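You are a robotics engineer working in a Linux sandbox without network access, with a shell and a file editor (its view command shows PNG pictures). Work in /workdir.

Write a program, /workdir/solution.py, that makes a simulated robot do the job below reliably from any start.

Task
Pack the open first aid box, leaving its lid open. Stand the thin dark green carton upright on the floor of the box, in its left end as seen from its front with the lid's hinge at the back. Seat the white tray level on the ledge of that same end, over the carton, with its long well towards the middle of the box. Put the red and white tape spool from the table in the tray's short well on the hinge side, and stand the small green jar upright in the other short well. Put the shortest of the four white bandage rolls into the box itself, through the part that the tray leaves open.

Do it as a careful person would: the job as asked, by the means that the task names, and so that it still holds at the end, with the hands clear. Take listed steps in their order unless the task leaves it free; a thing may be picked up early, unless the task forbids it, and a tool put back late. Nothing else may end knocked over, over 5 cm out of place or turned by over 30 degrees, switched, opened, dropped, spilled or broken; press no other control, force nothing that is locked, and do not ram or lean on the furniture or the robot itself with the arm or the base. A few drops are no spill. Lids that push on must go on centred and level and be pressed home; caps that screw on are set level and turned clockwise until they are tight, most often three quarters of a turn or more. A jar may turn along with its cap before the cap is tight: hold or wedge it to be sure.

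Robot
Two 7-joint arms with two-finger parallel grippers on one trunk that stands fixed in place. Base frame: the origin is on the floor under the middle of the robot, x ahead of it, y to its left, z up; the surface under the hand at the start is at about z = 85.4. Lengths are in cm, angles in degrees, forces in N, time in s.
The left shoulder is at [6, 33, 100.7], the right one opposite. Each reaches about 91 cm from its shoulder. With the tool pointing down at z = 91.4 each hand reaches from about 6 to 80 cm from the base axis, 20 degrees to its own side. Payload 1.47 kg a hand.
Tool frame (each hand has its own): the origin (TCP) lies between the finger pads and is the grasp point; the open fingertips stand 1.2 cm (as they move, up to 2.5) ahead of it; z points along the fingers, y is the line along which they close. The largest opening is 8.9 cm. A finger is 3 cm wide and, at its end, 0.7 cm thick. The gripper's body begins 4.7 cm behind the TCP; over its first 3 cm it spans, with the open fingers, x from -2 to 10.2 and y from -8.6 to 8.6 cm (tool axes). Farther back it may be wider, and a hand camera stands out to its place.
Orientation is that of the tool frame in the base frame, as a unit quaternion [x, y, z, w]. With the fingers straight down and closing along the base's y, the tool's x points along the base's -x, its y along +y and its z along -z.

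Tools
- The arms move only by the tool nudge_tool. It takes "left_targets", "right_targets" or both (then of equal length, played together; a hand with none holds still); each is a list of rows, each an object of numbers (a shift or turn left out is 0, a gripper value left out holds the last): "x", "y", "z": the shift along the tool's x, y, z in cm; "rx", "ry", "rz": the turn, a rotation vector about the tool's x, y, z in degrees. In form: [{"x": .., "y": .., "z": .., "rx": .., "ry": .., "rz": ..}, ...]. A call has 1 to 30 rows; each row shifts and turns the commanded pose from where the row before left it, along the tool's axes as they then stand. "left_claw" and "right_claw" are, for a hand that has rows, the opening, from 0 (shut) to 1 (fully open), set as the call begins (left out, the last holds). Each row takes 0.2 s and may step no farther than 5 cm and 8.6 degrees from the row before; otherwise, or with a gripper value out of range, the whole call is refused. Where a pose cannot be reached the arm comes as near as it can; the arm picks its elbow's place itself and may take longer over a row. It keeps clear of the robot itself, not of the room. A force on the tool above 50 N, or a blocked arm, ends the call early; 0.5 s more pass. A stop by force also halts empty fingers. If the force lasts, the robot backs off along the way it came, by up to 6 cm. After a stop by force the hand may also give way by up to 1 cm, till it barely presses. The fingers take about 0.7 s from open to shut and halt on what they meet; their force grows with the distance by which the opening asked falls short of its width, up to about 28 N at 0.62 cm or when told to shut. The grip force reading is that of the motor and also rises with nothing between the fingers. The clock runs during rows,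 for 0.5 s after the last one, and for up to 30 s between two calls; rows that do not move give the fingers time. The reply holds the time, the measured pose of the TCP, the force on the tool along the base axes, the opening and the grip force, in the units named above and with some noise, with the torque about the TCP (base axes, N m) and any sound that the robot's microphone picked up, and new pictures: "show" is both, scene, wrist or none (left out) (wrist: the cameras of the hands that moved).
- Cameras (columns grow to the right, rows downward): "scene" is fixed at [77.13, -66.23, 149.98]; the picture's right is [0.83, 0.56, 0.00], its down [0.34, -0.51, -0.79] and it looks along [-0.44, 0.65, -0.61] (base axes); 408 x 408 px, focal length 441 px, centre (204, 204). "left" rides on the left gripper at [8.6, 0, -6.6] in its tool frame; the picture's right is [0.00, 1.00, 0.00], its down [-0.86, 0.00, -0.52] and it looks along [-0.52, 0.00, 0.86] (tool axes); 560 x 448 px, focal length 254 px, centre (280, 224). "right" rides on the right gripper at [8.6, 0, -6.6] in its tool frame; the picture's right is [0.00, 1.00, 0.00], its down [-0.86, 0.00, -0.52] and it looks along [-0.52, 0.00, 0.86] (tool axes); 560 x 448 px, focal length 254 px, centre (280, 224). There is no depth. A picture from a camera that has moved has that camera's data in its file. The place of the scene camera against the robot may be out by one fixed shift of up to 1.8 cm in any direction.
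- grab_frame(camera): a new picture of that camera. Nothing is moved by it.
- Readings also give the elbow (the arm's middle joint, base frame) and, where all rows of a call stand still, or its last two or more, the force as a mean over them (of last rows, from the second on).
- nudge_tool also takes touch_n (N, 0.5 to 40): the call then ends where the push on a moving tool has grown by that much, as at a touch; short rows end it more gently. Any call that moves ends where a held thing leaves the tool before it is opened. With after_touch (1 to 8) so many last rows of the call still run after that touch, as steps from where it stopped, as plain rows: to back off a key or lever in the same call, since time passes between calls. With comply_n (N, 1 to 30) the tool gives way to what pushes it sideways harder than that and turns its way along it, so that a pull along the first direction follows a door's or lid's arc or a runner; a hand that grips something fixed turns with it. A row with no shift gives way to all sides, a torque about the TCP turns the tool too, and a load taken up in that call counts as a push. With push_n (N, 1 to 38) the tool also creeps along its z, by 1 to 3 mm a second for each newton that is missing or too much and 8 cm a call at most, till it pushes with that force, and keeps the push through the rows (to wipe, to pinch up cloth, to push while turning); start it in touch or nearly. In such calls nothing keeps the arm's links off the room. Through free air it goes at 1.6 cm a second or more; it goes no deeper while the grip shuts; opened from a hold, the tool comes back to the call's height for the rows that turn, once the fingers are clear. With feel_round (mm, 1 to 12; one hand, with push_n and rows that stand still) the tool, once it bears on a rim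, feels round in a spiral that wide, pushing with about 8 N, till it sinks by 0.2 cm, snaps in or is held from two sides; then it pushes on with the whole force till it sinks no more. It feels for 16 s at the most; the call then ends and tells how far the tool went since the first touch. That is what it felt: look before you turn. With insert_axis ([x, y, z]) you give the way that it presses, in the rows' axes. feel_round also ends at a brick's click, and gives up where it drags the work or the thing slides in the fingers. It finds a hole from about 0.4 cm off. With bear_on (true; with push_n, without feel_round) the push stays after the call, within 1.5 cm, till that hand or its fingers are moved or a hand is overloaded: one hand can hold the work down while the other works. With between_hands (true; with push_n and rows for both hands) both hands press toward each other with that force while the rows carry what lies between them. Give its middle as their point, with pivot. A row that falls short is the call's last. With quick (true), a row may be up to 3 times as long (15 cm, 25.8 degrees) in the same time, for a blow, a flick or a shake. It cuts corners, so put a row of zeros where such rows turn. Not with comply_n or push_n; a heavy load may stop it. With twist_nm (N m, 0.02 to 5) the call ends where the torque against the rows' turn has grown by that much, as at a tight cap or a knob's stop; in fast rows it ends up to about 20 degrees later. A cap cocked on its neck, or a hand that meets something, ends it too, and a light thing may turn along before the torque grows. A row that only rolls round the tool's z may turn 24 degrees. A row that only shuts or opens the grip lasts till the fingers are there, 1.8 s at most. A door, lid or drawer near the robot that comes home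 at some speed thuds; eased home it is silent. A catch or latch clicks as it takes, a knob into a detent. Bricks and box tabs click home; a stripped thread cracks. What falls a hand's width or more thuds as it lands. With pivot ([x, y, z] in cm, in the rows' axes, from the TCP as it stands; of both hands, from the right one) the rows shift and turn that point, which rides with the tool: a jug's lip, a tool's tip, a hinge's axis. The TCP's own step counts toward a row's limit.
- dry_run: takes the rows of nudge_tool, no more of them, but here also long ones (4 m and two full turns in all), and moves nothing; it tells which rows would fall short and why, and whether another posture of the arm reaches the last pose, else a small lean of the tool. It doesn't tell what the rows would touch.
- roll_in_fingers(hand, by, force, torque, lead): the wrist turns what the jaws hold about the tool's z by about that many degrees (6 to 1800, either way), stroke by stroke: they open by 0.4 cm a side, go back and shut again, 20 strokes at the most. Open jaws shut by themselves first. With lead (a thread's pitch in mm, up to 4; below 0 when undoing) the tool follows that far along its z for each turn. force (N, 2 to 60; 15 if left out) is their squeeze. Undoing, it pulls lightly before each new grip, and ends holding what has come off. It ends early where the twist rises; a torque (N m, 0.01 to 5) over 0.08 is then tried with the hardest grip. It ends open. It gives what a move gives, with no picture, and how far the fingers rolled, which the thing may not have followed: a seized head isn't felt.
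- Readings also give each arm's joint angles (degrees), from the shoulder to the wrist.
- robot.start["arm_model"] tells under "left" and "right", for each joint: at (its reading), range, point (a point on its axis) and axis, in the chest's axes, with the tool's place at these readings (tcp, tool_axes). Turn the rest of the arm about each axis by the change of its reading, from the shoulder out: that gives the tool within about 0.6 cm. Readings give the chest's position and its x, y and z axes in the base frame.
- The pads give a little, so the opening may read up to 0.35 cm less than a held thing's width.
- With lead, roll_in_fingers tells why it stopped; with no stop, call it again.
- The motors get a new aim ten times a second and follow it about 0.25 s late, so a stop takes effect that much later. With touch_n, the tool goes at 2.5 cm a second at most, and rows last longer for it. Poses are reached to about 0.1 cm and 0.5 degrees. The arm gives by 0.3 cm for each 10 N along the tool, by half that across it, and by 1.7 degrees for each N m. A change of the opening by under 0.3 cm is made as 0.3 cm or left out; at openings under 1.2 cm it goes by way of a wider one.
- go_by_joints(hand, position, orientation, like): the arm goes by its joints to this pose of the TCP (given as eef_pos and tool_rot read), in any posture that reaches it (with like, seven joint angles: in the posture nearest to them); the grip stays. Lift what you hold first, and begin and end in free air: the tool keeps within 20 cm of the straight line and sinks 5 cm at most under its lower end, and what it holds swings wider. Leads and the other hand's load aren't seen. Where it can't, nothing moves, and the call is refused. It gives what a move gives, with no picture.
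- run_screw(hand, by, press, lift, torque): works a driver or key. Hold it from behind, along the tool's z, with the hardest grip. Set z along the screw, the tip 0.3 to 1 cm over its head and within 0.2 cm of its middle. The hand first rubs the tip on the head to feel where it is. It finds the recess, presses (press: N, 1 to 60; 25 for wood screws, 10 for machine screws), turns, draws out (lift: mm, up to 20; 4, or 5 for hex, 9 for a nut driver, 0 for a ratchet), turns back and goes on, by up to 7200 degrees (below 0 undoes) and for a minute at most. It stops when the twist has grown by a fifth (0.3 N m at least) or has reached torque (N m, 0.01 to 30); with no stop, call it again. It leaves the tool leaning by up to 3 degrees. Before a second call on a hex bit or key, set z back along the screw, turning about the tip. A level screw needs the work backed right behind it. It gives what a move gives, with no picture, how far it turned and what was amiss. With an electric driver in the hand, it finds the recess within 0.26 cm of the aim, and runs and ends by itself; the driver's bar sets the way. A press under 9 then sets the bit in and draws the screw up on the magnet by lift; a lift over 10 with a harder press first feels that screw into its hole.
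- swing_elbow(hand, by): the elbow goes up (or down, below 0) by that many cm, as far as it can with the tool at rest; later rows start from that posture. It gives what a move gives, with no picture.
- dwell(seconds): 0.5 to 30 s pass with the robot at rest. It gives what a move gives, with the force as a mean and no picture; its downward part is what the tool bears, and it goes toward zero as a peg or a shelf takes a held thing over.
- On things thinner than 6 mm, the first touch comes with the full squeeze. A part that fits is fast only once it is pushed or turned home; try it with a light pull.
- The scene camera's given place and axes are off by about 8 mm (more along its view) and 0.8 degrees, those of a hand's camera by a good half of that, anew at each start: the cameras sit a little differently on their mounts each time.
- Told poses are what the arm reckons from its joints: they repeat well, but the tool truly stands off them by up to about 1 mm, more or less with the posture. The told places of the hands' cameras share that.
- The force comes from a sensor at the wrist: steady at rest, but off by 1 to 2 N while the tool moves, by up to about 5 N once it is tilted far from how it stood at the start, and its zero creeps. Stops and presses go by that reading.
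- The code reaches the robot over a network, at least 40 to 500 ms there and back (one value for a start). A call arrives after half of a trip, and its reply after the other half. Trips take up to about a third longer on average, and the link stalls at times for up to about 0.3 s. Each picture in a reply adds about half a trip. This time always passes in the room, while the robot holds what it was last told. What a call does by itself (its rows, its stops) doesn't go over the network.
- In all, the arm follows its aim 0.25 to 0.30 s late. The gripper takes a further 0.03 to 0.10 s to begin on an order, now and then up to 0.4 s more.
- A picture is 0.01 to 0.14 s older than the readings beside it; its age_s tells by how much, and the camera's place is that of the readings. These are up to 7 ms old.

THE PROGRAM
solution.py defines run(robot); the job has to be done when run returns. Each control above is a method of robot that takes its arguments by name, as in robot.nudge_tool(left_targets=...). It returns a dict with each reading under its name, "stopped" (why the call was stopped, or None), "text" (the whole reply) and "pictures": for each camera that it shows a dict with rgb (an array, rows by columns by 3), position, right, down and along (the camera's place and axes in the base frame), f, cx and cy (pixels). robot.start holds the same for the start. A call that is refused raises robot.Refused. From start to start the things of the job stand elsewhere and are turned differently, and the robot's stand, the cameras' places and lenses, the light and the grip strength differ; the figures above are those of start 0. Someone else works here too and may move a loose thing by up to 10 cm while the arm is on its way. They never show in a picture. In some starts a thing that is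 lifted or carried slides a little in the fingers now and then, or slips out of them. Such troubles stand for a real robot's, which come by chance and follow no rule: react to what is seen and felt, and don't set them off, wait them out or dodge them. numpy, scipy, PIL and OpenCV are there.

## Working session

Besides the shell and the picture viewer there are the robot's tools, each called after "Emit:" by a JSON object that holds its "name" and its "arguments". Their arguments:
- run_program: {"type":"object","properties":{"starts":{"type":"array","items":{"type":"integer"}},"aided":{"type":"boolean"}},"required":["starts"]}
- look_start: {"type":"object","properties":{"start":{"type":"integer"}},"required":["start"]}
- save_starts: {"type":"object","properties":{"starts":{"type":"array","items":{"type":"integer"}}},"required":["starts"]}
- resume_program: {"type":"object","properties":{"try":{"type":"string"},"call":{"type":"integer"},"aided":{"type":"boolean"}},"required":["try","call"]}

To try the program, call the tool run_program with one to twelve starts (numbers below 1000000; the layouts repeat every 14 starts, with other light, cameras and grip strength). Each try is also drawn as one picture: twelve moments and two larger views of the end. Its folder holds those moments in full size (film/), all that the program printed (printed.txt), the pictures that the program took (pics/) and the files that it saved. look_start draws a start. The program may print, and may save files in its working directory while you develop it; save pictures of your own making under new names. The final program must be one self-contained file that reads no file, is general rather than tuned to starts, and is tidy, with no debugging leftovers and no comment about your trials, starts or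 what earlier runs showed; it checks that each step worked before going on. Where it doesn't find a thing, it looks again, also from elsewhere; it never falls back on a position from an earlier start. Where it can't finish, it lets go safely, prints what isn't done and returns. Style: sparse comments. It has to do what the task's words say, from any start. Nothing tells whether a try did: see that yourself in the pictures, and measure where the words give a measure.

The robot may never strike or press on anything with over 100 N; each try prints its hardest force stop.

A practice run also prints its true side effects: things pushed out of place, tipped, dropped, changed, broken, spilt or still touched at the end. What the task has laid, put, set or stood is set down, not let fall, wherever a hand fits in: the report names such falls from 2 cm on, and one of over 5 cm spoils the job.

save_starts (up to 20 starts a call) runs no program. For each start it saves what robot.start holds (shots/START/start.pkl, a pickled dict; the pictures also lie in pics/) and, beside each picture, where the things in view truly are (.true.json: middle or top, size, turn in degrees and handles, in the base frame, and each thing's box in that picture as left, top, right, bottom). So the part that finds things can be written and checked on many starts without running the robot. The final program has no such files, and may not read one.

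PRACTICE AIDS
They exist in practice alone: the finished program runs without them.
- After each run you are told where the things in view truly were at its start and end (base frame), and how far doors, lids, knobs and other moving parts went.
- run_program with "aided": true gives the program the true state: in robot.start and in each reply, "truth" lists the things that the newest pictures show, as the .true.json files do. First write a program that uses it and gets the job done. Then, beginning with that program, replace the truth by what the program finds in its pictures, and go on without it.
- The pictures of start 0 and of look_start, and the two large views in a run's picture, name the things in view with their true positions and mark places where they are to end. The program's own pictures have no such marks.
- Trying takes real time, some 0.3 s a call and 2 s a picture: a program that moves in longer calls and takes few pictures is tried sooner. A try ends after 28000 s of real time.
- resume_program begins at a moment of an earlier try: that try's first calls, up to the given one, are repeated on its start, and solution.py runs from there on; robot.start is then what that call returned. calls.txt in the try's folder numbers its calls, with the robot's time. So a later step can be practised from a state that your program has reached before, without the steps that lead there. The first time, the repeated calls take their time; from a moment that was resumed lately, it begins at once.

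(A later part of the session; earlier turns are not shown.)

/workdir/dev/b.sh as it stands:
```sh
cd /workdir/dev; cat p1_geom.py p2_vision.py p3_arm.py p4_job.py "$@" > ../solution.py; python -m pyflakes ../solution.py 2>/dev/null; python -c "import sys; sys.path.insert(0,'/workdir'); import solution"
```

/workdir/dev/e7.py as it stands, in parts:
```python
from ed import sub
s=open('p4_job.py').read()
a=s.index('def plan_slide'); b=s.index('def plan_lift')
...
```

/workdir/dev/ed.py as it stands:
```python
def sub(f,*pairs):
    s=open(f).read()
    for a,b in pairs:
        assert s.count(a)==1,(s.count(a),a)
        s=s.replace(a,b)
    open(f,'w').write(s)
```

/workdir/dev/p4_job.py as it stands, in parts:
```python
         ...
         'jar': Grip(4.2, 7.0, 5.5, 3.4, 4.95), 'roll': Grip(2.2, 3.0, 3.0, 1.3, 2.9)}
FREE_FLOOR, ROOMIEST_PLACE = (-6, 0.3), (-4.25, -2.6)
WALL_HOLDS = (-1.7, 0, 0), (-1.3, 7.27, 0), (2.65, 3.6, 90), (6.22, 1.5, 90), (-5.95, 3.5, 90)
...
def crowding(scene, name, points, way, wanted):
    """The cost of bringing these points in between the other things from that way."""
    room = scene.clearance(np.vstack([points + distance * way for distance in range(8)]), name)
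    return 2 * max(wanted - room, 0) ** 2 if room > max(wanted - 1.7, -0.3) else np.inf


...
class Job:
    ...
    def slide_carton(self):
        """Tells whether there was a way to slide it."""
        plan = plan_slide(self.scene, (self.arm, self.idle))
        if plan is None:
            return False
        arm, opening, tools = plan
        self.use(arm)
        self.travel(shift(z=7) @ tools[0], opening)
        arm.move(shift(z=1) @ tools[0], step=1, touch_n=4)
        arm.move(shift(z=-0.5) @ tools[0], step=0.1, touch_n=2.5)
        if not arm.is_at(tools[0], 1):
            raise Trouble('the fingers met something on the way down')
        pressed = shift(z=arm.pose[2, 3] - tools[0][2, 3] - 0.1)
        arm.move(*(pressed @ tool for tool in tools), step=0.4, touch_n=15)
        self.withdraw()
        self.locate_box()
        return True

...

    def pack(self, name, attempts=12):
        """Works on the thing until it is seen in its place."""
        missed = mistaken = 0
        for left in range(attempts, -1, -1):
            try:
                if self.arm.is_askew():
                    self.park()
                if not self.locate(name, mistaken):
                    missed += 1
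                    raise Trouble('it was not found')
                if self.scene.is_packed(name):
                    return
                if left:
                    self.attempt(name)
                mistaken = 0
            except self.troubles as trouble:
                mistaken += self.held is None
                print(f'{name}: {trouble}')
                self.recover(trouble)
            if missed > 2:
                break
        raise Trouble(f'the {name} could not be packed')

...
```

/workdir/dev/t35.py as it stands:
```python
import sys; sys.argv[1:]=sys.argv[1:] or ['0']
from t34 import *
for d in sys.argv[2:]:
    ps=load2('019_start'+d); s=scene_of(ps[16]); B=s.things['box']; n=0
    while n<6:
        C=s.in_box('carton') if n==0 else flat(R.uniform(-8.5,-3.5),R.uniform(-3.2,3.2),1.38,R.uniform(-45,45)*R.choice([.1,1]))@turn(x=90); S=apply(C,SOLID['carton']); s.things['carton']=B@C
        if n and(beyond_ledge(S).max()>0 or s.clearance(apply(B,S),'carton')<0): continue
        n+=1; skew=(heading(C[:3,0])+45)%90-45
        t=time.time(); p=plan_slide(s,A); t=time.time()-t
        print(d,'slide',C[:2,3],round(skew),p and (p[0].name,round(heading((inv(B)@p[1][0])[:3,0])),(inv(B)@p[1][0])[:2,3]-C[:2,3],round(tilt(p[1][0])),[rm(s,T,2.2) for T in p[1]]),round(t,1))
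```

```bash
cd /workdir/dev; python3 - <<'E'
from ed import sub
sub('p4_job.py',("max(wanted - 1.7, -0.3)","max(wanted - 1.45, -0.3)"),("(-6, 0.3), (-4.25","(-5.4, 0.2), (-4.25"),("tools[0][2, 3] - 0.1)","tools[0][2, 3] - 0.16)"),("attempts=12","attempts=18"),("if missed > 2:","if missed > 2 or mistaken > 5:"))
E
cat t26.py; sed -i 's/p\[1\]\[0\]/p[2][0]/g; s/\[rm(s,T,2.2) for T in p\[1\]\]/[round(float(s.clearance(apply(T,hand_points(2.2)),"carton")),2) for T in p[2]]/' t35.py; python3 t35.py 0 60 68 > o1.txt &  python3 t26.py 2>&1 | tail -30 | cut -c1-230; wait; cat o1.txt
```

```text
from vv import *
class Rb: pass
st=pickle.load(open('/workdir/shots/0/start.pkl','rb')); rb=Rb(); rb.start=st
arms=[Arm(rb,n,dict(st)) for n in('left','right')]
ps=load2('016_start53')
for k,n in((18,'carton'),(28,'carton'),(143,'jar')):
    s=scene_of(ps[k]); s.spots={n:ps[9].things[n][:2,3]}; a,T=plan_grasp(s,arms,n,True,[]); print(a.name,a.split(T),(inv(T)@s.things[n])[:3,3],s.clearance(apply(T,hand_points(GRIPS[n].width)),n))
for d in sorted(glob.glob('/workdir/runs/011_*')):
    ps=load2(d); o=''
    for n in ORDER:
        q=[p for p in ps if 'follow' in p.tag and n in p.things and apart(p.tool,p.things[n])<4.5]
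        if not q: continue
        p=q[0]; s=scene_of(p); A=sorted(arms,key=lambda a:a.name!=p.hand); t=time.time(); pl=plan_grasp(s,A,n,False,[])
        if not pl: o+=f' {n} NONE'; continue
        c,T=plan_release(s,pl[0],n,GRIPS[n],inv(pl[1])@s.things[n],False)
        o+=f' {n[0]}:{pl[0].name[0]}{180-tilt(pl[1]):.0f} c{c:.1f} t{time.time()-t:.0f}'
    print(d[-7:],o)
left [35.83 12.34 91.33 42.32 -0.51 44.04] [ 0.08 -0.18  4.2 ] 0.17695887769455276
left [ 35.14  12.35  90.88  42.44 -10.73  40.97] [ 0.15 -0.63  4.21] 0.022317031635907536
left [ 42.03 -15.54  89.18  -0.     0.    53.24] [-0.3   0.    1.87] 3.719778023194026
start29  c:l0 c1.0 t0 t:l0 c0.5 t0 s:r30 c2.7 t0 j:r20 c3.1 t1 r:r40 c3.0 t2
start31  c:l0 c1.1 t0 t:l0 c0.1 t0 s:r20 c2.7 t0 j:r10 c3.1 t1 r:r40 c2.3 t2
start32  c:l0 c0.8 t0 t:l0 c0.0 t0 s:l30 c2.7 t1 j:l10 c3.1 t1 r:l40 c1.6 t3
start33  c:l10 c2.1 t0 t:l20 c0.0 t0
start34  c:l0 c0.9 t0 t:l0 c0.7 t0 s:r30 c2.7 t0 j:r20 c3.1 t1 r:r40 c3.1 t2
start35  c:l10 c1.6 t0 t:l0 c0.0 t0 s:r20 c2.7 t0 j:l30 c3.1 t1 r:r40 c2.6 t2
start36  c:l0 c0.8 t0 t:l0 c0.0 t0 s:l30 c2.7 t1 j:l10 c3.1 t1 r:l40 c1.7 t3
start37  c:l0 c0.8 t0 t:l0 c0.6 t0 s:r20 c2.7 t0 j:r10 c3.1 t1 r:r40 c2.6 t2
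start38  c:l0 c1.0 t0 t:l0 c0.0 t0 s:r20 c2.7 t0 j:r10 c3.1 t1 r:r40 c2.5 t2
start39  c:l0 c0.8 t0 t:l0 c0.0 t0 s:r30 c2.7 t0 j:r10 c3.1 t1 r:r40 c2.4 t2
start40  c:l10 c3.4 t0 t:r20 c0.0 t0 s:r30 c2.7 t0 j:r10 c3.1 t1 r:r40 c2.6 t2
start41  c:l10 c1.4 t0 t:l10 c0.8 t0 s:r20 c2.7 t1 j:r10 c3.1 t1 r:r40 c2.3 t2
60 slide [-4.25 -2.6 ] 0 None 0.0
60 slide [-5.32 -1.47] -4 ('left', 135, array([-0.39,  1.89]), 160, [1.07, 0.94, 0.07]) 2.8
60 slide [-4.43  2.64] 1 ('left', -60, array([ 0.52, -0.9 ]), 170, [0.34, 0.17, 0.45]) 2.1
60 slide [-4.85  0.28] 4 ('left', -45, array([ 0.39, -0.39]), 160, [0.77, 0.81, 0.62]) 2.7
60 slide [-4.85 -2.08] 3 ('left', -45, array([ 0.39, -0.39]), 160, [0.76, 0.78, 0.63]) 2.5
60 slide [-7.   -0.49] -42 ('left', 30, array([1.54, 1.34]), 160, [0.67, 0.7, 0.44]) 2.4
68 slide [-6.16  2.66] 3 ('right', 135, array([-0.39,  0.39]), 160, [0.21, 1.22]) 1.0
68 slide [-7.88  1.09] 1 ('right', 135, array([-0.39,  1.89]), 160, [0.27, 1.04, 0.08]) 1.5
68 slide [-5.07  0.96] 17 ('right', 150, array([-2.4 ,  0.52]), 170, [0.39, 0.78, 0.17]) 1.9
68 slide [-7.82  1.42] 0 ('right', 135, array([-0.39,  0.39]), 160, [0.41, 1.24]) 1.4
68 slide [-6.95 -0.09] 4 ('right', 135, array([-0.39,  1.89]), 160, [0.97, 1.0, 0.09]) 2.0
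68 slide [-6.71  0.46] -16 ('left', 45, array([0.74, 0.74]), 170, [0.17, 0.13, 0.38]) 2.2
```

```bash
cd /workdir/dev; sed -i 's/wanted - 1.45, -0.3/wanted - 1.5, -0.3/' p4_job.py; sh b.sh dbg.py
```

```text
(no output)
```

Emit:
{"name": "run_program", "arguments": {"starts": [72,73,74,75,76,77,78,79,80,81,82,83]}}

```text
start 72: the program ran to its end; ended at 294 s after 132 calls; force stops 0; side effects: none; picture: runs/023_start72/film.png
truly, at the start (base frame, cm): dark green carton middle [44.6, 21.8, 87.9], turned 4.0 degrees; left end of the first aid box top [62.4, 9.3, 85.1], turned -94.0 degrees; white tray middle [33.5, 4.3, 86.4], turned -3.0 degrees; first aid box ledge top [62.4, 9.4, 94.0], turned -94.0 degrees; tape spool middle [51.8, -22.2, 86.2], turned -74.0 degrees; tray's back well top [32.1, 7.9, 85.1], turned -3.0 degrees; green balm jar middle [40.8, -13.5, 87.3], turned -94.0 degrees; tray's front well top [31.7, 0.9, 85.1], turned -3.0 degrees; short bandage roll middle [65.8, -22.4, 86.1]; first aid box middle [62.3, 3.1, 91.1], turned -94.0 degrees; balm jar lid middle [40.8, -13.5, 89.5], turned -94.0 degrees; white tape cover middle [51.8, -22.2, 86.2], turned -74.0 degrees
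truly, at the end (base frame, cm): dark green carton middle [62.3, 9.3, 88.2], turned -24.0 degrees; left end of the first aid box top [62.4, 9.3, 85.1], turned -94.0 degrees; white tray middle [62.3, 9.4, 95.6], turned -94.0 degrees; first aid box ledge top [62.4, 9.4, 94.0], turned -94.0 degrees; tape spool middle [66.1, 10.8, 95.7], turned -93.0 degrees; tray's back well top [65.9, 10.8, 94.3], turned -94.0 degrees; green balm jar middle [59.0, 11.3, 96.8], turned -127.0 degrees; tray's front well top [58.9, 11.3, 94.3], turned -94.0 degrees; short bandage roll middle [61.1, -5.3, 86.4]; first aid box middle [62.3, 3.1, 91.1], turned -94.0 degrees; gauze packet middle [58.7, -34.5, 85.3]; balm jar lid middle [59.0, 11.3, 99.0], turned -127.0 degrees; bandage roll middle [60.7, -25.3, 86.0]
truly, parts that move: red latch turns from 0 (shut) to 80 (open) degrees: -20 at the start, -20 to -20 on the way, -20 at the end; first aid box lid turns from 0 (shut) to 115 (open) degrees: 115 at the start, 115 to 115 on the way, 115 at the end; red carrying handle turns from 0 (shut) to 90 (open) degrees: 0 at the start, 0 to 0.1 on the way, 0.1 at the end
The box is packed.
time 294.2

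start 73: the program ran to its end; ended at 298 s after 134 calls; force stops 0; side effects: none; picture: runs/023_start73/film.png
truly, at the start (base frame, cm): dark green carton middle [37.5, 9.2, 87.4], turned -62.0 degrees; left end of the first aid box top [57.5, -0.6, 84.6], turned -95.0 degrees; white tray middle [31.1, -7.6, 85.9], turned 36.0 degrees; first aid box ledge top [57.5, -0.5, 93.6], turned -95.0 degrees; tape spool middle [46.2, -31.8, 85.7], turned -75.0 degrees; tray's back well top [27.7, -5.7, 84.6], turned 36.0 degrees; green balm jar middle [35.3, -22.8, 86.8], turned -95.0 degrees; tray's front well top [31.8, -11.4, 84.6], turned 36.0 degrees; short bandage roll middle [60.1, -32.3, 85.6]; first aid box middle [57.2, -6.8, 90.6], turned -95.0 degrees; balm jar lid middle [35.3, -22.8, 89.0], turned -95.0 degrees; white tape cover middle [46.2, -31.8, 85.7], turned -75.0 degrees; bandage roll middle [55.3, -35.2, 85.6]
truly, at the end (base frame, cm): white tray middle [57.4, -0.6, 95.1], turned -95.0 degrees; first aid box ledge top [57.5, -0.5, 93.6], turned -95.0 degrees; tape spool middle [61.2, 0.7, 95.2], turned -80.0 degrees; tray's back well top [61.1, 0.7, 93.8], turned -95.0 degrees; green balm jar middle [54.2, 1.3, 96.3], turned 172.0 degrees; tray's front well top [54.1, 1.3, 93.8], turned -95.0 degrees; short bandage roll middle [56.0, -15.1, 85.9]; first aid box middle [57.2, -6.8, 90.6], turned -95.0 degrees; gauze packet middle [52.7, -44.2, 84.8]; bandage roll middle [55.5, -34.3, 85.7]; bandage roll middle [65.5, -48.1, 85.6]
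truly, parts that move: red latch turns from 0 (shut) to 80 (open) degrees: -20 at the start, -20 to -20 on the way, -20 at the end; first aid box lid turns from 0 (shut) to 115 (open) degrees: 115 at the start, 115 to 115 on the way, 115 at the end; red carrying handle turns from 0 (shut) to 90 (open) degrees: 0 at the start, 0 to 0.1 on the way, 0.1 at the end
The box is packed.
time 298.1

start 74: the program ran to its end; ended at 269 s after 129 calls; force stops 0; side effects: none; picture: runs/023_start74/film.png
truly, at the start (base frame, cm): dark green carton middle [34.1, 20.1, 87.7], turned -83.0 degrees; left end of the first aid box top [54.1, 12.6, 84.9], turned -83.0 degrees; white tray middle [28.1, 5.9, 86.2], turned 44.0 degrees; first aid box ledge top [54.1, 12.7, 93.9], turned -83.0 degrees; tape spool middle [49.4, -20.3, 86.0], turned -63.0 degrees; tray's back well top [24.5, 7.3, 84.9], turned 44.0 degrees; green balm jar middle [37.0, -13.8, 87.1], turned -83.0 degrees; tray's front well top [29.4, 2.2, 84.9], turned 44.0 degrees; short bandage roll middle [63.2, -18.0, 85.9]; first aid box middle [55.1, 6.5, 90.9], turned -83.0 degrees; balm jar lid middle [37.0, -13.8, 89.3], turned -83.0 degrees; white tape cover middle [49.4, -20.3, 86.0], turned -63.0 degrees; bandage roll middle [59.1, -21.7, 85.8]; light blue carton middle [57.5, 4.5, 88.2], turned -82.0 degrees; red latch middle [70.8, 8.3, 112.8], turned to -20.0 degrees (shut 0.0, open 80.0); gauze packet middle [58.4, -31.1, 85.1]
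truly, at the end (base frame, cm): white tray middle [54.0, 12.6, 95.4], turned -83.0 degrees; first aid box ledge top [54.1, 12.7, 93.9], turned -83.0 degrees; tape spool middle [57.5, 14.5, 95.5], turned 35.0 degrees; tray's back well top [57.3, 14.6, 94.1], turned -83.0 degrees; green balm jar middle [50.5, 13.7, 96.6], turned -13.0 degrees; tray's front well top [50.4, 13.7, 94.1], turned -83.0 degrees; short bandage roll middle [55.6, -2.0, 86.2]; first aid box middle [55.1, 6.5, 90.9], turned -83.0 degrees; balm jar lid middle [50.5, 13.7, 98.8], turned -13.0 degrees; gauze packet middle [58.4, -31.1, 85.1]; white tape cover middle [57.5, 14.5, 95.5], turned 35.0 degrees; bandage roll middle [59.0, -21.9, 85.8]
truly, parts that move: red latch turns from 0 (shut) to 80 (open) degrees: -20 at the start, -20 to -20 on the way, -20 at the end; first aid box lid turns from 0 (shut) to 115 (open) degrees: 115 at the start, 115 to 115 on the way, 115 at the end; red carrying handle turns from 0 (shut) to 90 (open) degrees: 0 at the start, 0 to 0.1 on the way, 0.1 at the end
The box is packed.
time 269.4

start 75: the program ran to its end; ended at 258 s after 130 calls; force stops 0; side effects: none; picture: runs/023_start75/film.png
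truly, at the start (base frame, cm): dark green carton middle [42.0, 10.7, 87.7], turned 13.0 degrees; left end of the first aid box top [62.5, 1.3, 84.9], turned -93.0 degrees; white tray middle [34.0, -7.9, 86.1], turned -43.0 degrees; first aid box ledge top [62.5, 1.4, 93.8], turned -93.0 degrees; tape spool middle [52.3, -30.3, 85.9], turned -73.0 degrees; tray's back well top [35.3, -4.2, 84.9], turned -43.0 degrees; green balm jar middle [41.1, -21.7, 87.1], turned -93.0 degrees; tray's front well top [30.5, -9.3, 84.9], turned -43.0 degrees; short bandage roll middle [66.2, -30.3, 85.8]; first aid box middle [62.4, -4.9, 90.9], turned -93.0 degrees; balm jar lid middle [41.1, -21.7, 89.3], turned -93.0 degrees; white tape cover middle [52.3, -30.3, 85.9], turned -73.0 degrees
truly, at the end (base frame, cm): dark green carton middle [62.6, 1.4, 88.0], turned -3.0 degrees; white tray middle [62.4, 1.3, 95.3], turned -94.0 degrees; first aid box ledge top [62.5, 1.4, 93.8], turned -93.0 degrees; tape spool middle [66.2, 2.8, 95.4], turned -81.0 degrees; tray's back well top [66.0, 2.7, 94.1], turned -94.0 degrees; green balm jar middle [59.1, 3.2, 96.6], turned -111.0 degrees; tray's front well top [59.0, 3.1, 94.1], turned -94.0 degrees; short bandage roll middle [61.4, -13.3, 86.2]; first aid box middle [62.4, -4.9, 90.9], turned -93.0 degrees; gauze packet middle [59.3, -42.5, 85.1]; bandage roll middle [61.1, -33.6, 85.8]
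truly, parts that move: red latch turns from 0 (shut) to 80 (open) degrees: -20 at the start, -20 to -20 on the way, -20 at the end; first aid box lid turns from 0 (shut) to 115 (open) degrees: 115 at the start, 115 to 115 on the way, 115 at the end; red carrying handle turns from 0 (shut) to 90 (open) degrees: 0 at the start, 0 to 0.1 on the way, 0.1 at the end
The box is packed.
time 257.8

start 76: the program ran to its end; ended at 267 s after 129 calls; force stops 0; side effects: none; picture: runs/023_start76/film.png
truly, at the start (base frame, cm): dark green carton middle [37.7, 18.4, 87.8], turned 1.0 degrees; left end of the first aid box top [59.9, 8.0, 85.0], turned -90.0 degrees; white tray middle [38.1, 5.0, 86.2], turned 177.0 degrees; first aid box ledge top [59.9, 8.1, 93.9], turned -90.0 degrees; tape spool middle [51.5, -24.2, 86.0], turned -70.0 degrees; tray's back well top [39.5, 1.4, 85.0], turned 177.0 degrees; green balm jar middle [39.9, -16.2, 87.2], turned -90.0 degrees; tray's front well top [39.9, 8.4, 85.0], turned 177.0 degrees; short bandage roll middle [65.4, -23.4, 85.9]; first aid box middle [60.2, 1.8, 90.9], turned -90.0 degrees; balm jar lid middle [39.9, -16.2, 89.4], turned -90.0 degrees; white tape cover middle [51.5, -24.2, 86.0], turned -70.0 degrees
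truly, at the end (base frame, cm): dark green carton middle [60.0, 7.9, 88.1], turned -20.0 degrees; white tray middle [59.9, 8.1, 95.4], turned -90.0 degrees; first aid box ledge top [59.9, 8.1, 93.9], turned -90.0 degrees; tape spool middle [63.5, 9.9, 95.5], turned -87.0 degrees; tray's back well top [63.4, 9.7, 94.2], turned -90.0 degrees; green balm jar middle [56.2, 9.9, 96.7], turned -152.0 degrees; tray's front well top [56.4, 9.7, 94.2], turned -90.0 degrees; short bandage roll middle [59.8, -6.7, 86.2]; first aid box middle [60.2, 1.8, 90.9], turned -90.0 degrees; gauze packet middle [59.2, -35.9, 85.2]; balm jar lid middle [56.2, 9.9, 98.9], turned -152.0 degrees; bandage roll middle [60.6, -26.8, 85.9]
truly, parts that move: red latch turns from 0 (shut) to 80 (open) degrees: -20 at the start, -20 to -20 on the way, -20 at the end; first aid box lid turns from 0 (shut) to 115 (open) degrees: 115 at the start, 115 to 115 on the way, 115 at the end; red carrying handle turns from 0 (shut) to 90 (open) degrees: 0 at the start, 0 to 0.1 on the way, 0.1 at the end
The box is packed.
time 267.3

start 77: the program ran to its end; ended at 281 s after 131 calls; force stops 0; side effects: none; picture: runs/023_start77/film.png
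truly, at the start (base frame, cm): dark green carton middle [38.2, 13.3, 88.9], turned -96.0 degrees; left end of the first aid box top [56.1, 1.5, 86.1], turned -96.0 degrees; white tray middle [30.5, 2.4, 87.3], turned -82.0 degrees; first aid box ledge top [56.1, 1.6, 95.0], turned -96.0 degrees; tape spool middle [44.4, -29.5, 87.1], turned -76.0 degrees; tray's back well top [33.8, 4.5, 86.1], turned -82.0 degrees; green balm jar middle [33.7, -20.4, 88.3], turned -96.0 degrees; tray's front well top [26.8, 3.5, 86.1], turned -82.0 degrees; short bandage roll middle [58.3, -30.2, 87.0]; first aid box middle [55.8, -4.7, 92.0], turned -96.0 degrees; balm jar lid middle [33.7, -20.4, 90.5], turned -96.0 degrees; red latch middle [71.5, -6.3, 113.9], turned to -20.0 degrees (shut 0.0, open 80.0); white tape cover middle [44.4, -29.5, 87.1], turned -76.0 degrees; first aid box lid middle [70.9, -6.3, 105.0], turned to 115.0 degrees (shut 0.0, open 115.0); red carrying handle middle [71.0, -6.3, 102.2], turned to 0.0 degrees (shut 0.0, open 90.0); light blue carton middle [57.7, -7.1, 89.4], turned -95.0 degrees
truly, at the end (base frame, cm): dark green carton middle [56.1, 1.5, 89.2], turned -166.0 degrees; white tray middle [56.2, 1.5, 96.5], turned -96.0 degrees; first aid box ledge top [56.1, 1.6, 95.0], turned -96.0 degrees; tape spool middle [60.0, 3.0, 96.6], turned -67.0 degrees; tray's back well top [59.8, 2.8, 95.3], turned -96.0 degrees; green balm jar middle [52.8, 3.5, 97.8], turned -56.0 degrees; tray's front well top [52.8, 3.5, 95.3], turned -96.0 degrees; short bandage roll middle [54.3, -13.0, 87.3]; first aid box middle [55.8, -4.7, 92.0], turned -96.0 degrees; gauze packet middle [50.8, -42.0, 86.3]; bandage roll middle [53.3, -32.9, 87.0]; balm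 jar lid middle [52.8, 3.5, 100.0], turned -56.0 degrees
truly, parts that move: red latch turns from 0 (shut) to 80 (open) degrees: -20 at the start, -20 to -20 on the way, -20 at the end; first aid box lid turns from 0 (shut) to 115 (open) degrees: 115 at the start, 115 to 115 on the way, 115 at the end; red carrying handle turns from 0 (shut) to 90 (open) degrees: 0 at the start, 0 to 0.1 on the way, 0.1 at the end
The box is packed.
time 281.1

start 78: the program ran to its end; ended at 256 s after 127 calls; force stops 0; side effects: none; picture: runs/023_start78/film.png
truly, at the start (base frame, cm): dark green carton middle [38.6, 21.0, 87.3], turned -98.0 degrees; left end of the first aid box top [57.9, 12.5, 84.5], turned -83.0 degrees; white tray middle [36.5, 7.8, 85.7], turned -16.0 degrees; first aid box ledge top [57.9, 12.6, 93.4], turned -83.0 degrees; tape spool middle [53.5, -20.4, 85.5], turned -63.0 degrees; tray's back well top [35.9, 11.6, 84.5], turned -16.0 degrees; green balm jar middle [41.0, -13.9, 86.7], turned -83.0 degrees; tray's front well top [34.0, 4.9, 84.5], turned -16.0 degrees; short bandage roll middle [67.2, -18.0, 85.4]; first aid box middle [59.0, 6.4, 90.5], turned -83.0 degrees; balm jar lid middle [41.0, -13.9, 88.9], turned -83.0 degrees; red latch middle [74.7, 8.3, 112.4], turned to -20.0 degrees (shut 0.0, open 80.0); white tape cover middle [53.5, -20.4, 85.5], turned -63.0 degrees; first aid box lid middle [74.1, 8.2, 103.4], turned to 115.0 degrees (shut 0.0, open 115.0)
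truly, at the end (base frame, cm): dark green carton middle [58.0, 12.6, 87.6], turned -153.0 degrees; white tray middle [57.9, 12.5, 94.9], turned -83.0 degrees; first aid box ledge top [57.9, 12.6, 93.4], turned -83.0 degrees; tape spool middle [61.3, 14.4, 95.0], turned 19.0 degrees; tray's back well top [61.2, 14.6, 93.7], turned -83.0 degrees; green balm jar middle [54.4, 13.7, 96.2], turned -16.0 degrees; tray's front well top [54.2, 13.7, 93.7], turned -83.0 degrees; short bandage roll middle [59.6, -2.0, 85.8]; first aid box middle [59.0, 6.4, 90.5], turned -83.0 degrees; balm jar lid middle [54.4, 13.7, 98.4], turned -16.0 degrees; gauze packet middle [62.5, -31.2, 84.7]; white tape cover middle [61.3, 14.4, 95.0], turned 19.0 degrees; bandage roll middle [63.0, -21.8, 85.4]
truly, parts that move: red latch turns from 0 (shut) to 80 (open) degrees: -20 at the start, -20 to -20 on the way, -20 at the end; first aid box lid turns from 0 (shut) to 115 (open) degrees: 115 at the start, 115 to 115 on the way, 115 at the end; red carrying handle turns from 0 (shut) to 90 (open) degrees: 0 at the start, 0 to 0.1 on the way, 0.1 at the end
The box is packed.
time 256.0

start 79: the program ran to its end; ended at 298 s after 131 calls; force stops 0; side effects: none; picture: runs/023_start79/film.png
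truly, at the start (base frame, cm): dark green carton middle [36.1, 19.5, 88.2], turned 30.0 degrees; left end of the first aid box top [56.7, 6.0, 85.4], turned -95.0 degrees; white tray middle [27.5, 6.0, 86.6], turned 146.0 degrees; first aid box ledge top [56.7, 6.1, 94.3], turned -95.0 degrees; tape spool middle [45.4, -25.2, 86.4], turned -75.0 degrees; tray's back well top [26.9, 2.2, 85.4], turned 146.0 degrees; green balm jar middle [34.6, -16.2, 87.6], turned -95.0 degrees; tray's front well top [30.8, 8.0, 85.4], turned 146.0 degrees; short bandage roll middle [59.4, -25.7, 86.3]; first aid box middle [56.5, -0.2, 91.3], turned -95.0 degrees; red latch middle [72.2, -1.6, 113.2], turned to -20.0 degrees (shut 0.0, open 80.0); balm jar lid middle [34.6, -16.2, 89.8], turned -95.0 degrees; first aid box lid middle [71.6, -1.6, 104.3], turned to 115.0 degrees (shut 0.0, open 115.0); light blue carton middle [58.4, -2.6, 88.7], turned -94.0 degrees; red carrying handle middle [71.7, -1.6, 101.5], turned to 0.0 degrees (shut 0.0, open 90.0)
truly, at the end (base frame, cm): dark green carton middle [56.8, 6.0, 88.5], turned 15.0 degrees; left end of the first aid box top [56.7, 6.0, 85.4], turned -95.0 degrees; white tray middle [56.8, 6.0, 95.8], turned -95.0 degrees; first aid box ledge top [56.7, 6.1, 94.3], turned -95.0 degrees; tape spool middle [60.6, 7.3, 95.9], turned -99.0 degrees; tray's back well top [60.4, 7.3, 94.6], turned -95.0 degrees; green balm jar middle [53.5, 8.0, 97.1], turned -174.0 degrees; tray's front well top [53.4, 7.9, 94.6], turned -95.0 degrees; short bandage roll middle [55.1, -8.5, 86.6]; first aid box middle [56.5, -0.2, 91.3], turned -95.0 degrees; gauze packet middle [52.0, -37.7, 85.6]; bandage roll middle [54.1, -28.7, 86.3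]; balm jar lid middle [53.5, 8.0, 99.3], turned -174.0 degrees; bandage roll middle [64.8, -41.5, 86.3]
truly, parts that move: red latch turns from 0 (shut) to 80 (open) degrees: -20 at the start, -20 to -20 on the way, -20 at the end; first aid box lid turns from 0 (shut) to 115 (open) degrees: 115 at the start, 115 to 115 on the way, 115 at the end; red carrying handle turns from 0 (shut) to 90 (open) degrees: 0 at the start, 0 to 0.1 on the way, 0.1 at the end
The box is packed.
time 297.9

start 80: the program ran to its end; ended at 292 s after 129 calls; force stops 0; side effects: none; picture: runs/023_start80/film.png
truly, at the start (base frame, cm): dark green carton middle [38.1, 14.2, 87.4], turned -103.0 degrees; left end of the first aid box top [59.2, 4.8, 84.6], turned -90.0 degrees; white tray middle [30.5, -4.5, 85.9], turned 10.0 degrees; first aid box ledge top [59.2, 4.9, 93.5], turned -90.0 degrees; tape spool middle [50.7, -27.4, 85.7], turned -70.0 degrees; tray's back well top [28.3, -1.3, 84.6], turned 10.0 degrees; green balm jar middle [39.1, -19.4, 86.8], turned -90.0 degrees; tray's front well top [29.5, -8.2, 84.6], turned 10.0 degrees; short bandage roll middle [64.7, -26.6, 85.6]; first aid box middle [59.5, -1.4, 90.6], turned -90.0 degrees; balm jar lid middle [39.1, -19.4, 89.0], turned -90.0 degrees; red latch middle [75.3, -1.4, 112.5], turned to -20.0 degrees (shut 0.0, open 80.0)
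truly, at the end (base frame, cm): white tray middle [59.2, 4.7, 95.1], turned -90.0 degrees; first aid box ledge top [59.2, 4.9, 93.5], turned -90.0 degrees; tape spool middle [62.9, 6.4, 95.2], turned -83.0 degrees; tray's back well top [62.7, 6.3, 93.8], turned -90.0 degrees; green balm jar middle [55.7, 6.3, 96.3], turned -116.0 degrees; tray's front well top [55.7, 6.3, 93.8], turned -90.0 degrees; short bandage roll middle [58.9, -9.9, 85.9]; first aid box middle [59.5, -1.4, 90.6], turned -90.0 degrees; gauze packet middle [58.4, -39.1, 84.8]; bandage roll middle [59.8, -29.9, 85.5]; balm jar lid middle [55.7, 6.3, 98.5], turned -116.0 degrees
truly, parts that move: red latch turns from 0 (shut) to 80 (open) degrees: -20 at the start, -20 to -20 on the way, -20 at the end; first aid box lid turns from 0 (shut) to 115 (open) degrees: 115 at the start, 115 to 115 on the way, 115 at the end; red carrying handle turns from 0 (shut) to 90 (open) degrees: 0 at the start, 0 to 0.1 on the way, 0.1 at the end
The box is packed.
time 292.1

start 81: the program ran to its end; ended at 625 s after 300 calls; force stops 0; side effects: none; picture: runs/023_start81/film.png
truly, at the start (base frame, cm): dark green carton middle [34.1, 19.6, 88.2], turned -127.0 degrees; left end of the first aid box top [57.0, 9.1, 85.4], turned -87.0 degrees; white tray middle [36.9, 6.2, 86.6], turned -157.0 degrees; first aid box ledge top [57.0, 9.2, 94.3], turned -87.0 degrees; tape spool middle [50.3, -23.5, 86.4], turned -67.0 degrees; tray's back well top [39.8, 3.6, 85.4], turned -157.0 degrees; green balm jar middle [38.3, -16.1, 87.6], turned -87.0 degrees; tray's front well top [37.0, 10.0, 85.4], turned -157.0 degrees; short bandage roll middle [64.2, -22.0, 86.3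]; first aid box middle [57.7, 2.9, 91.3], turned -87.0 degrees; balm jar lid middle [38.3, -16.1, 89.8], turned -87.0 degrees; white tape cover middle [50.3, -23.5, 86.4], turned -67.0 degrees; bandage roll middle [59.9, -25.5, 86.3]; light blue carton middle [59.9, 0.8, 88.7], turned -86.0 degrees
truly, at the end (base frame, cm): dark green carton middle [56.9, 9.0, 88.5], turned -156.0 degrees; left end of the first aid box top [56.8, 9.0, 85.4], turned -85.0 degrees; white tray middle [37.1, 6.2, 86.6], turned -50.0 degrees; first aid box ledge top [56.8, 9.1, 94.3], turned -85.0 degrees; tape spool middle [38.8, 10.0, 86.7], turned -38.0 degrees; tray's back well top [38.8, 9.7, 85.4], turned -50.0 degrees; green balm jar middle [32.9, 4.7, 87.9], turned -75.0 degrees; tray's front well top [33.4, 5.2, 85.4], turned -50.0 degrees; short bandage roll middle [57.9, -5.6, 86.6]; first aid box middle [57.6, 2.9, 91.3], turned -85.0 degrees; gauze packet middle [58.7, -34.8, 85.6]; white tape cover middle [38.8, 10.0, 86.7], turned -38.0 degrees; bandage roll middle [59.5, -24.9, 86.5]; balm jar lid middle [32.9, 4.7, 90.1], turned -75.0 degrees
truly, parts that move: red latch turns from 0 (shut) to 80 (open) degrees: -20 at the start, -20 to -20 on the way, -20 at the end; first aid box lid turns from 0 (shut) to 115 (open) degrees: 115 at the start, 115 to 115 on the way, 115 at the end; red carrying handle turns from 0 (shut) to 90 (open) degrees: 0 at the start, 0 to 0.2 on the way, 0.2 at the end
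tray: it slipped out of the fingers
roll: the box is no longer where it was seen
tray: the fingers met something on the way down
tray: the fingers met something on the way down
tray: the fingers met something on the way down
tray: the fingers met something on the way down
tray: the fingers met something on the way down
tray: the fingers met something on the way down
Stopped: the tray could not be packed
Not packed: tray
time 624.8

start 82: the program ran to its end; ended at 1006 s after 502 calls; force stops 0; side effects: none; picture: runs/023_start82/film.png
truly, at the start (base frame, cm): dark green carton middle [45.9, 11.4, 89.1], turned -96.0 degrees; left end of the first aid box top [63.8, -0.2, 86.3], turned -96.0 degrees; white tray middle [40.1, -9.0, 87.5], turned -171.0 degrees; first aid box ledge top [63.8, -0.1, 95.2], turned -96.0 degrees; tape spool middle [52.2, -31.4, 87.3], turned -76.0 degrees; tray's back well top [42.2, -12.2, 86.3], turned -171.0 degrees; green balm jar middle [41.5, -22.3, 88.5], turned -96.0 degrees; tray's front well top [41.2, -5.2, 86.3], turned -171.0 degrees; short bandage roll middle [66.2, -32.0, 87.2]; first aid box middle [63.5, -6.4, 92.2], turned -96.0 degrees; balm jar lid middle [41.5, -22.3, 90.7], turned -96.0 degrees; white tape cover middle [52.2, -31.4, 87.3], turned -76.0 degrees
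truly, at the end (base frame, cm): dark green carton middle [67.1, 0.4, 89.4], turned -147.0 degrees; white tray middle [40.4, -9.1, 87.5], turned -140.0 degrees; first aid box ledge top [67.2, 0.1, 95.2], turned -98.0 degrees; tape spool middle [52.2, -31.4, 87.3], turned -76.0 degrees; tray's back well top [43.9, -10.7, 86.3], turned -140.0 degrees; green balm jar middle [41.5, -22.3, 88.5], turned -96.0 degrees; tray's front well top [39.4, -5.4, 86.3], turned -140.0 degrees; short bandage roll middle [66.2, -32.0, 87.2]; first aid box middle [66.7, -6.2, 92.2], turned -98.0 degrees; balm jar lid middle [41.5, -22.3, 90.7], turned -96.0 degrees; white tape cover middle [52.2, -31.4, 87.3], turned -76.0 degrees; gauze packet middle [58.7, -43.8, 86.5]; bandage roll middle [61.3, -34.8, 87.2]
truly, parts that move: first aid box lid turns from 0 (shut) to 115 (open) degrees: 115 at the start, 115 to 115 on the way, 115 at the end; red carrying handle turns from 0 (shut) to 90 (open) degrees: 0 at the start, 0 to 0.1 on the way, 0.1 at the end
tray: the fingers met something on the way down
tray: the box is no longer where it was seen
tray: the box is no longer where it was seen
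tray: the box is no longer where it was seen
tray: the box is no longer where it was seen
tray: the box is no longer where it was seen
tray: it slipped out of the fingers
tray: it slipped out of the fingers
tray: the box is no longer where it was seen
tray: the box is no longer where it was seen
tray: it slipped out of the fingers
tray: the box is no longer where it was seen
tray: the box is no longer where it was seen
tray: the box is no longer where it was seen
tray: it slipped out of the fingers
tray: the box is no longer where it was seen
tray: the box is no longer where it was seen
Stopped: the tray could not be packed
Not packed: tray, spool, jar, roll
time 1005.6

start 83: the program ran to its end; ended at 319 s after 130 calls; force stops 0; side effects: none; picture: runs/023_start83/film.png
truly, at the start (base frame, cm): dark green carton middle [38.4, 9.9, 88.4], turned 35.0 degrees; left end of the first aid box top [59.4, -0.9, 85.6], turned -95.0 degrees; white tray middle [39.5, -10.6, 86.9], turned 71.0 degrees; first aid box ledge top [59.4, -0.8, 94.6], turned -95.0 degrees; tape spool middle [48.0, -32.1, 86.7], turned -75.0 degrees; tray's back well top [35.7, -11.0, 85.6], turned 71.0 degrees; green balm jar middle [37.2, -23.1, 87.8], turned -95.0 degrees; tray's front well top [42.3, -13.2, 85.6], turned 71.0 degrees; short bandage roll middle [61.9, -32.7, 86.6]; first aid box middle [59.1, -7.1, 91.6], turned -95.0 degrees; balm jar lid middle [37.2, -23.1, 90.0], turned -95.0 degrees; light blue carton middle [61.0, -9.6, 88.9], turned -94.0 degrees; white tape cover middle [48.0, -32.1, 86.7], turned -75.0 degrees; red latch middle [74.8, -8.6, 113.5], turned to -20.0 degrees (shut 0.0, open 80.0)
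truly, at the end (base frame, cm): dark green carton middle [59.4, -0.9, 88.7], turned -5.0 degrees; white tray middle [59.3, -1.1, 96.1], turned -95.0 degrees; first aid box ledge top [59.4, -0.8, 94.6], turned -95.0 degrees; tape spool middle [63.2, 0.1, 96.2], turned -80.0 degrees; tray's back well top [63.0, 0.2, 94.8], turned -95.0 degrees; green balm jar middle [56.0, 0.8, 97.3], turned -161.0 degrees; tray's front well top [56.0, 0.8, 94.8], turned -95.0 degrees; short bandage roll middle [57.7, -15.5, 86.9]; first aid box middle [59.1, -7.1, 91.6], turned -95.0 degrees; gauze packet middle [54.5, -44.6, 85.8]; bandage roll middle [56.9, -35.4, 86.6]; bandage roll middle [67.3, -48.5, 86.6]
truly, parts that move: red latch turns from 0 (shut) to 80 (open) degrees: -20 at the start, -20 to -20 on the way, -20 at the end; first aid box lid turns from 0 (shut) to 115 (open) degrees: 115 at the start, 115 to 115 on the way, 115 at the end; red carrying handle turns from 0 (shut) to 90 (open) degrees: 0 at the start, 0 to 0.2 on the way, 0.2 at the end
The box is packed.
time 318.4
```

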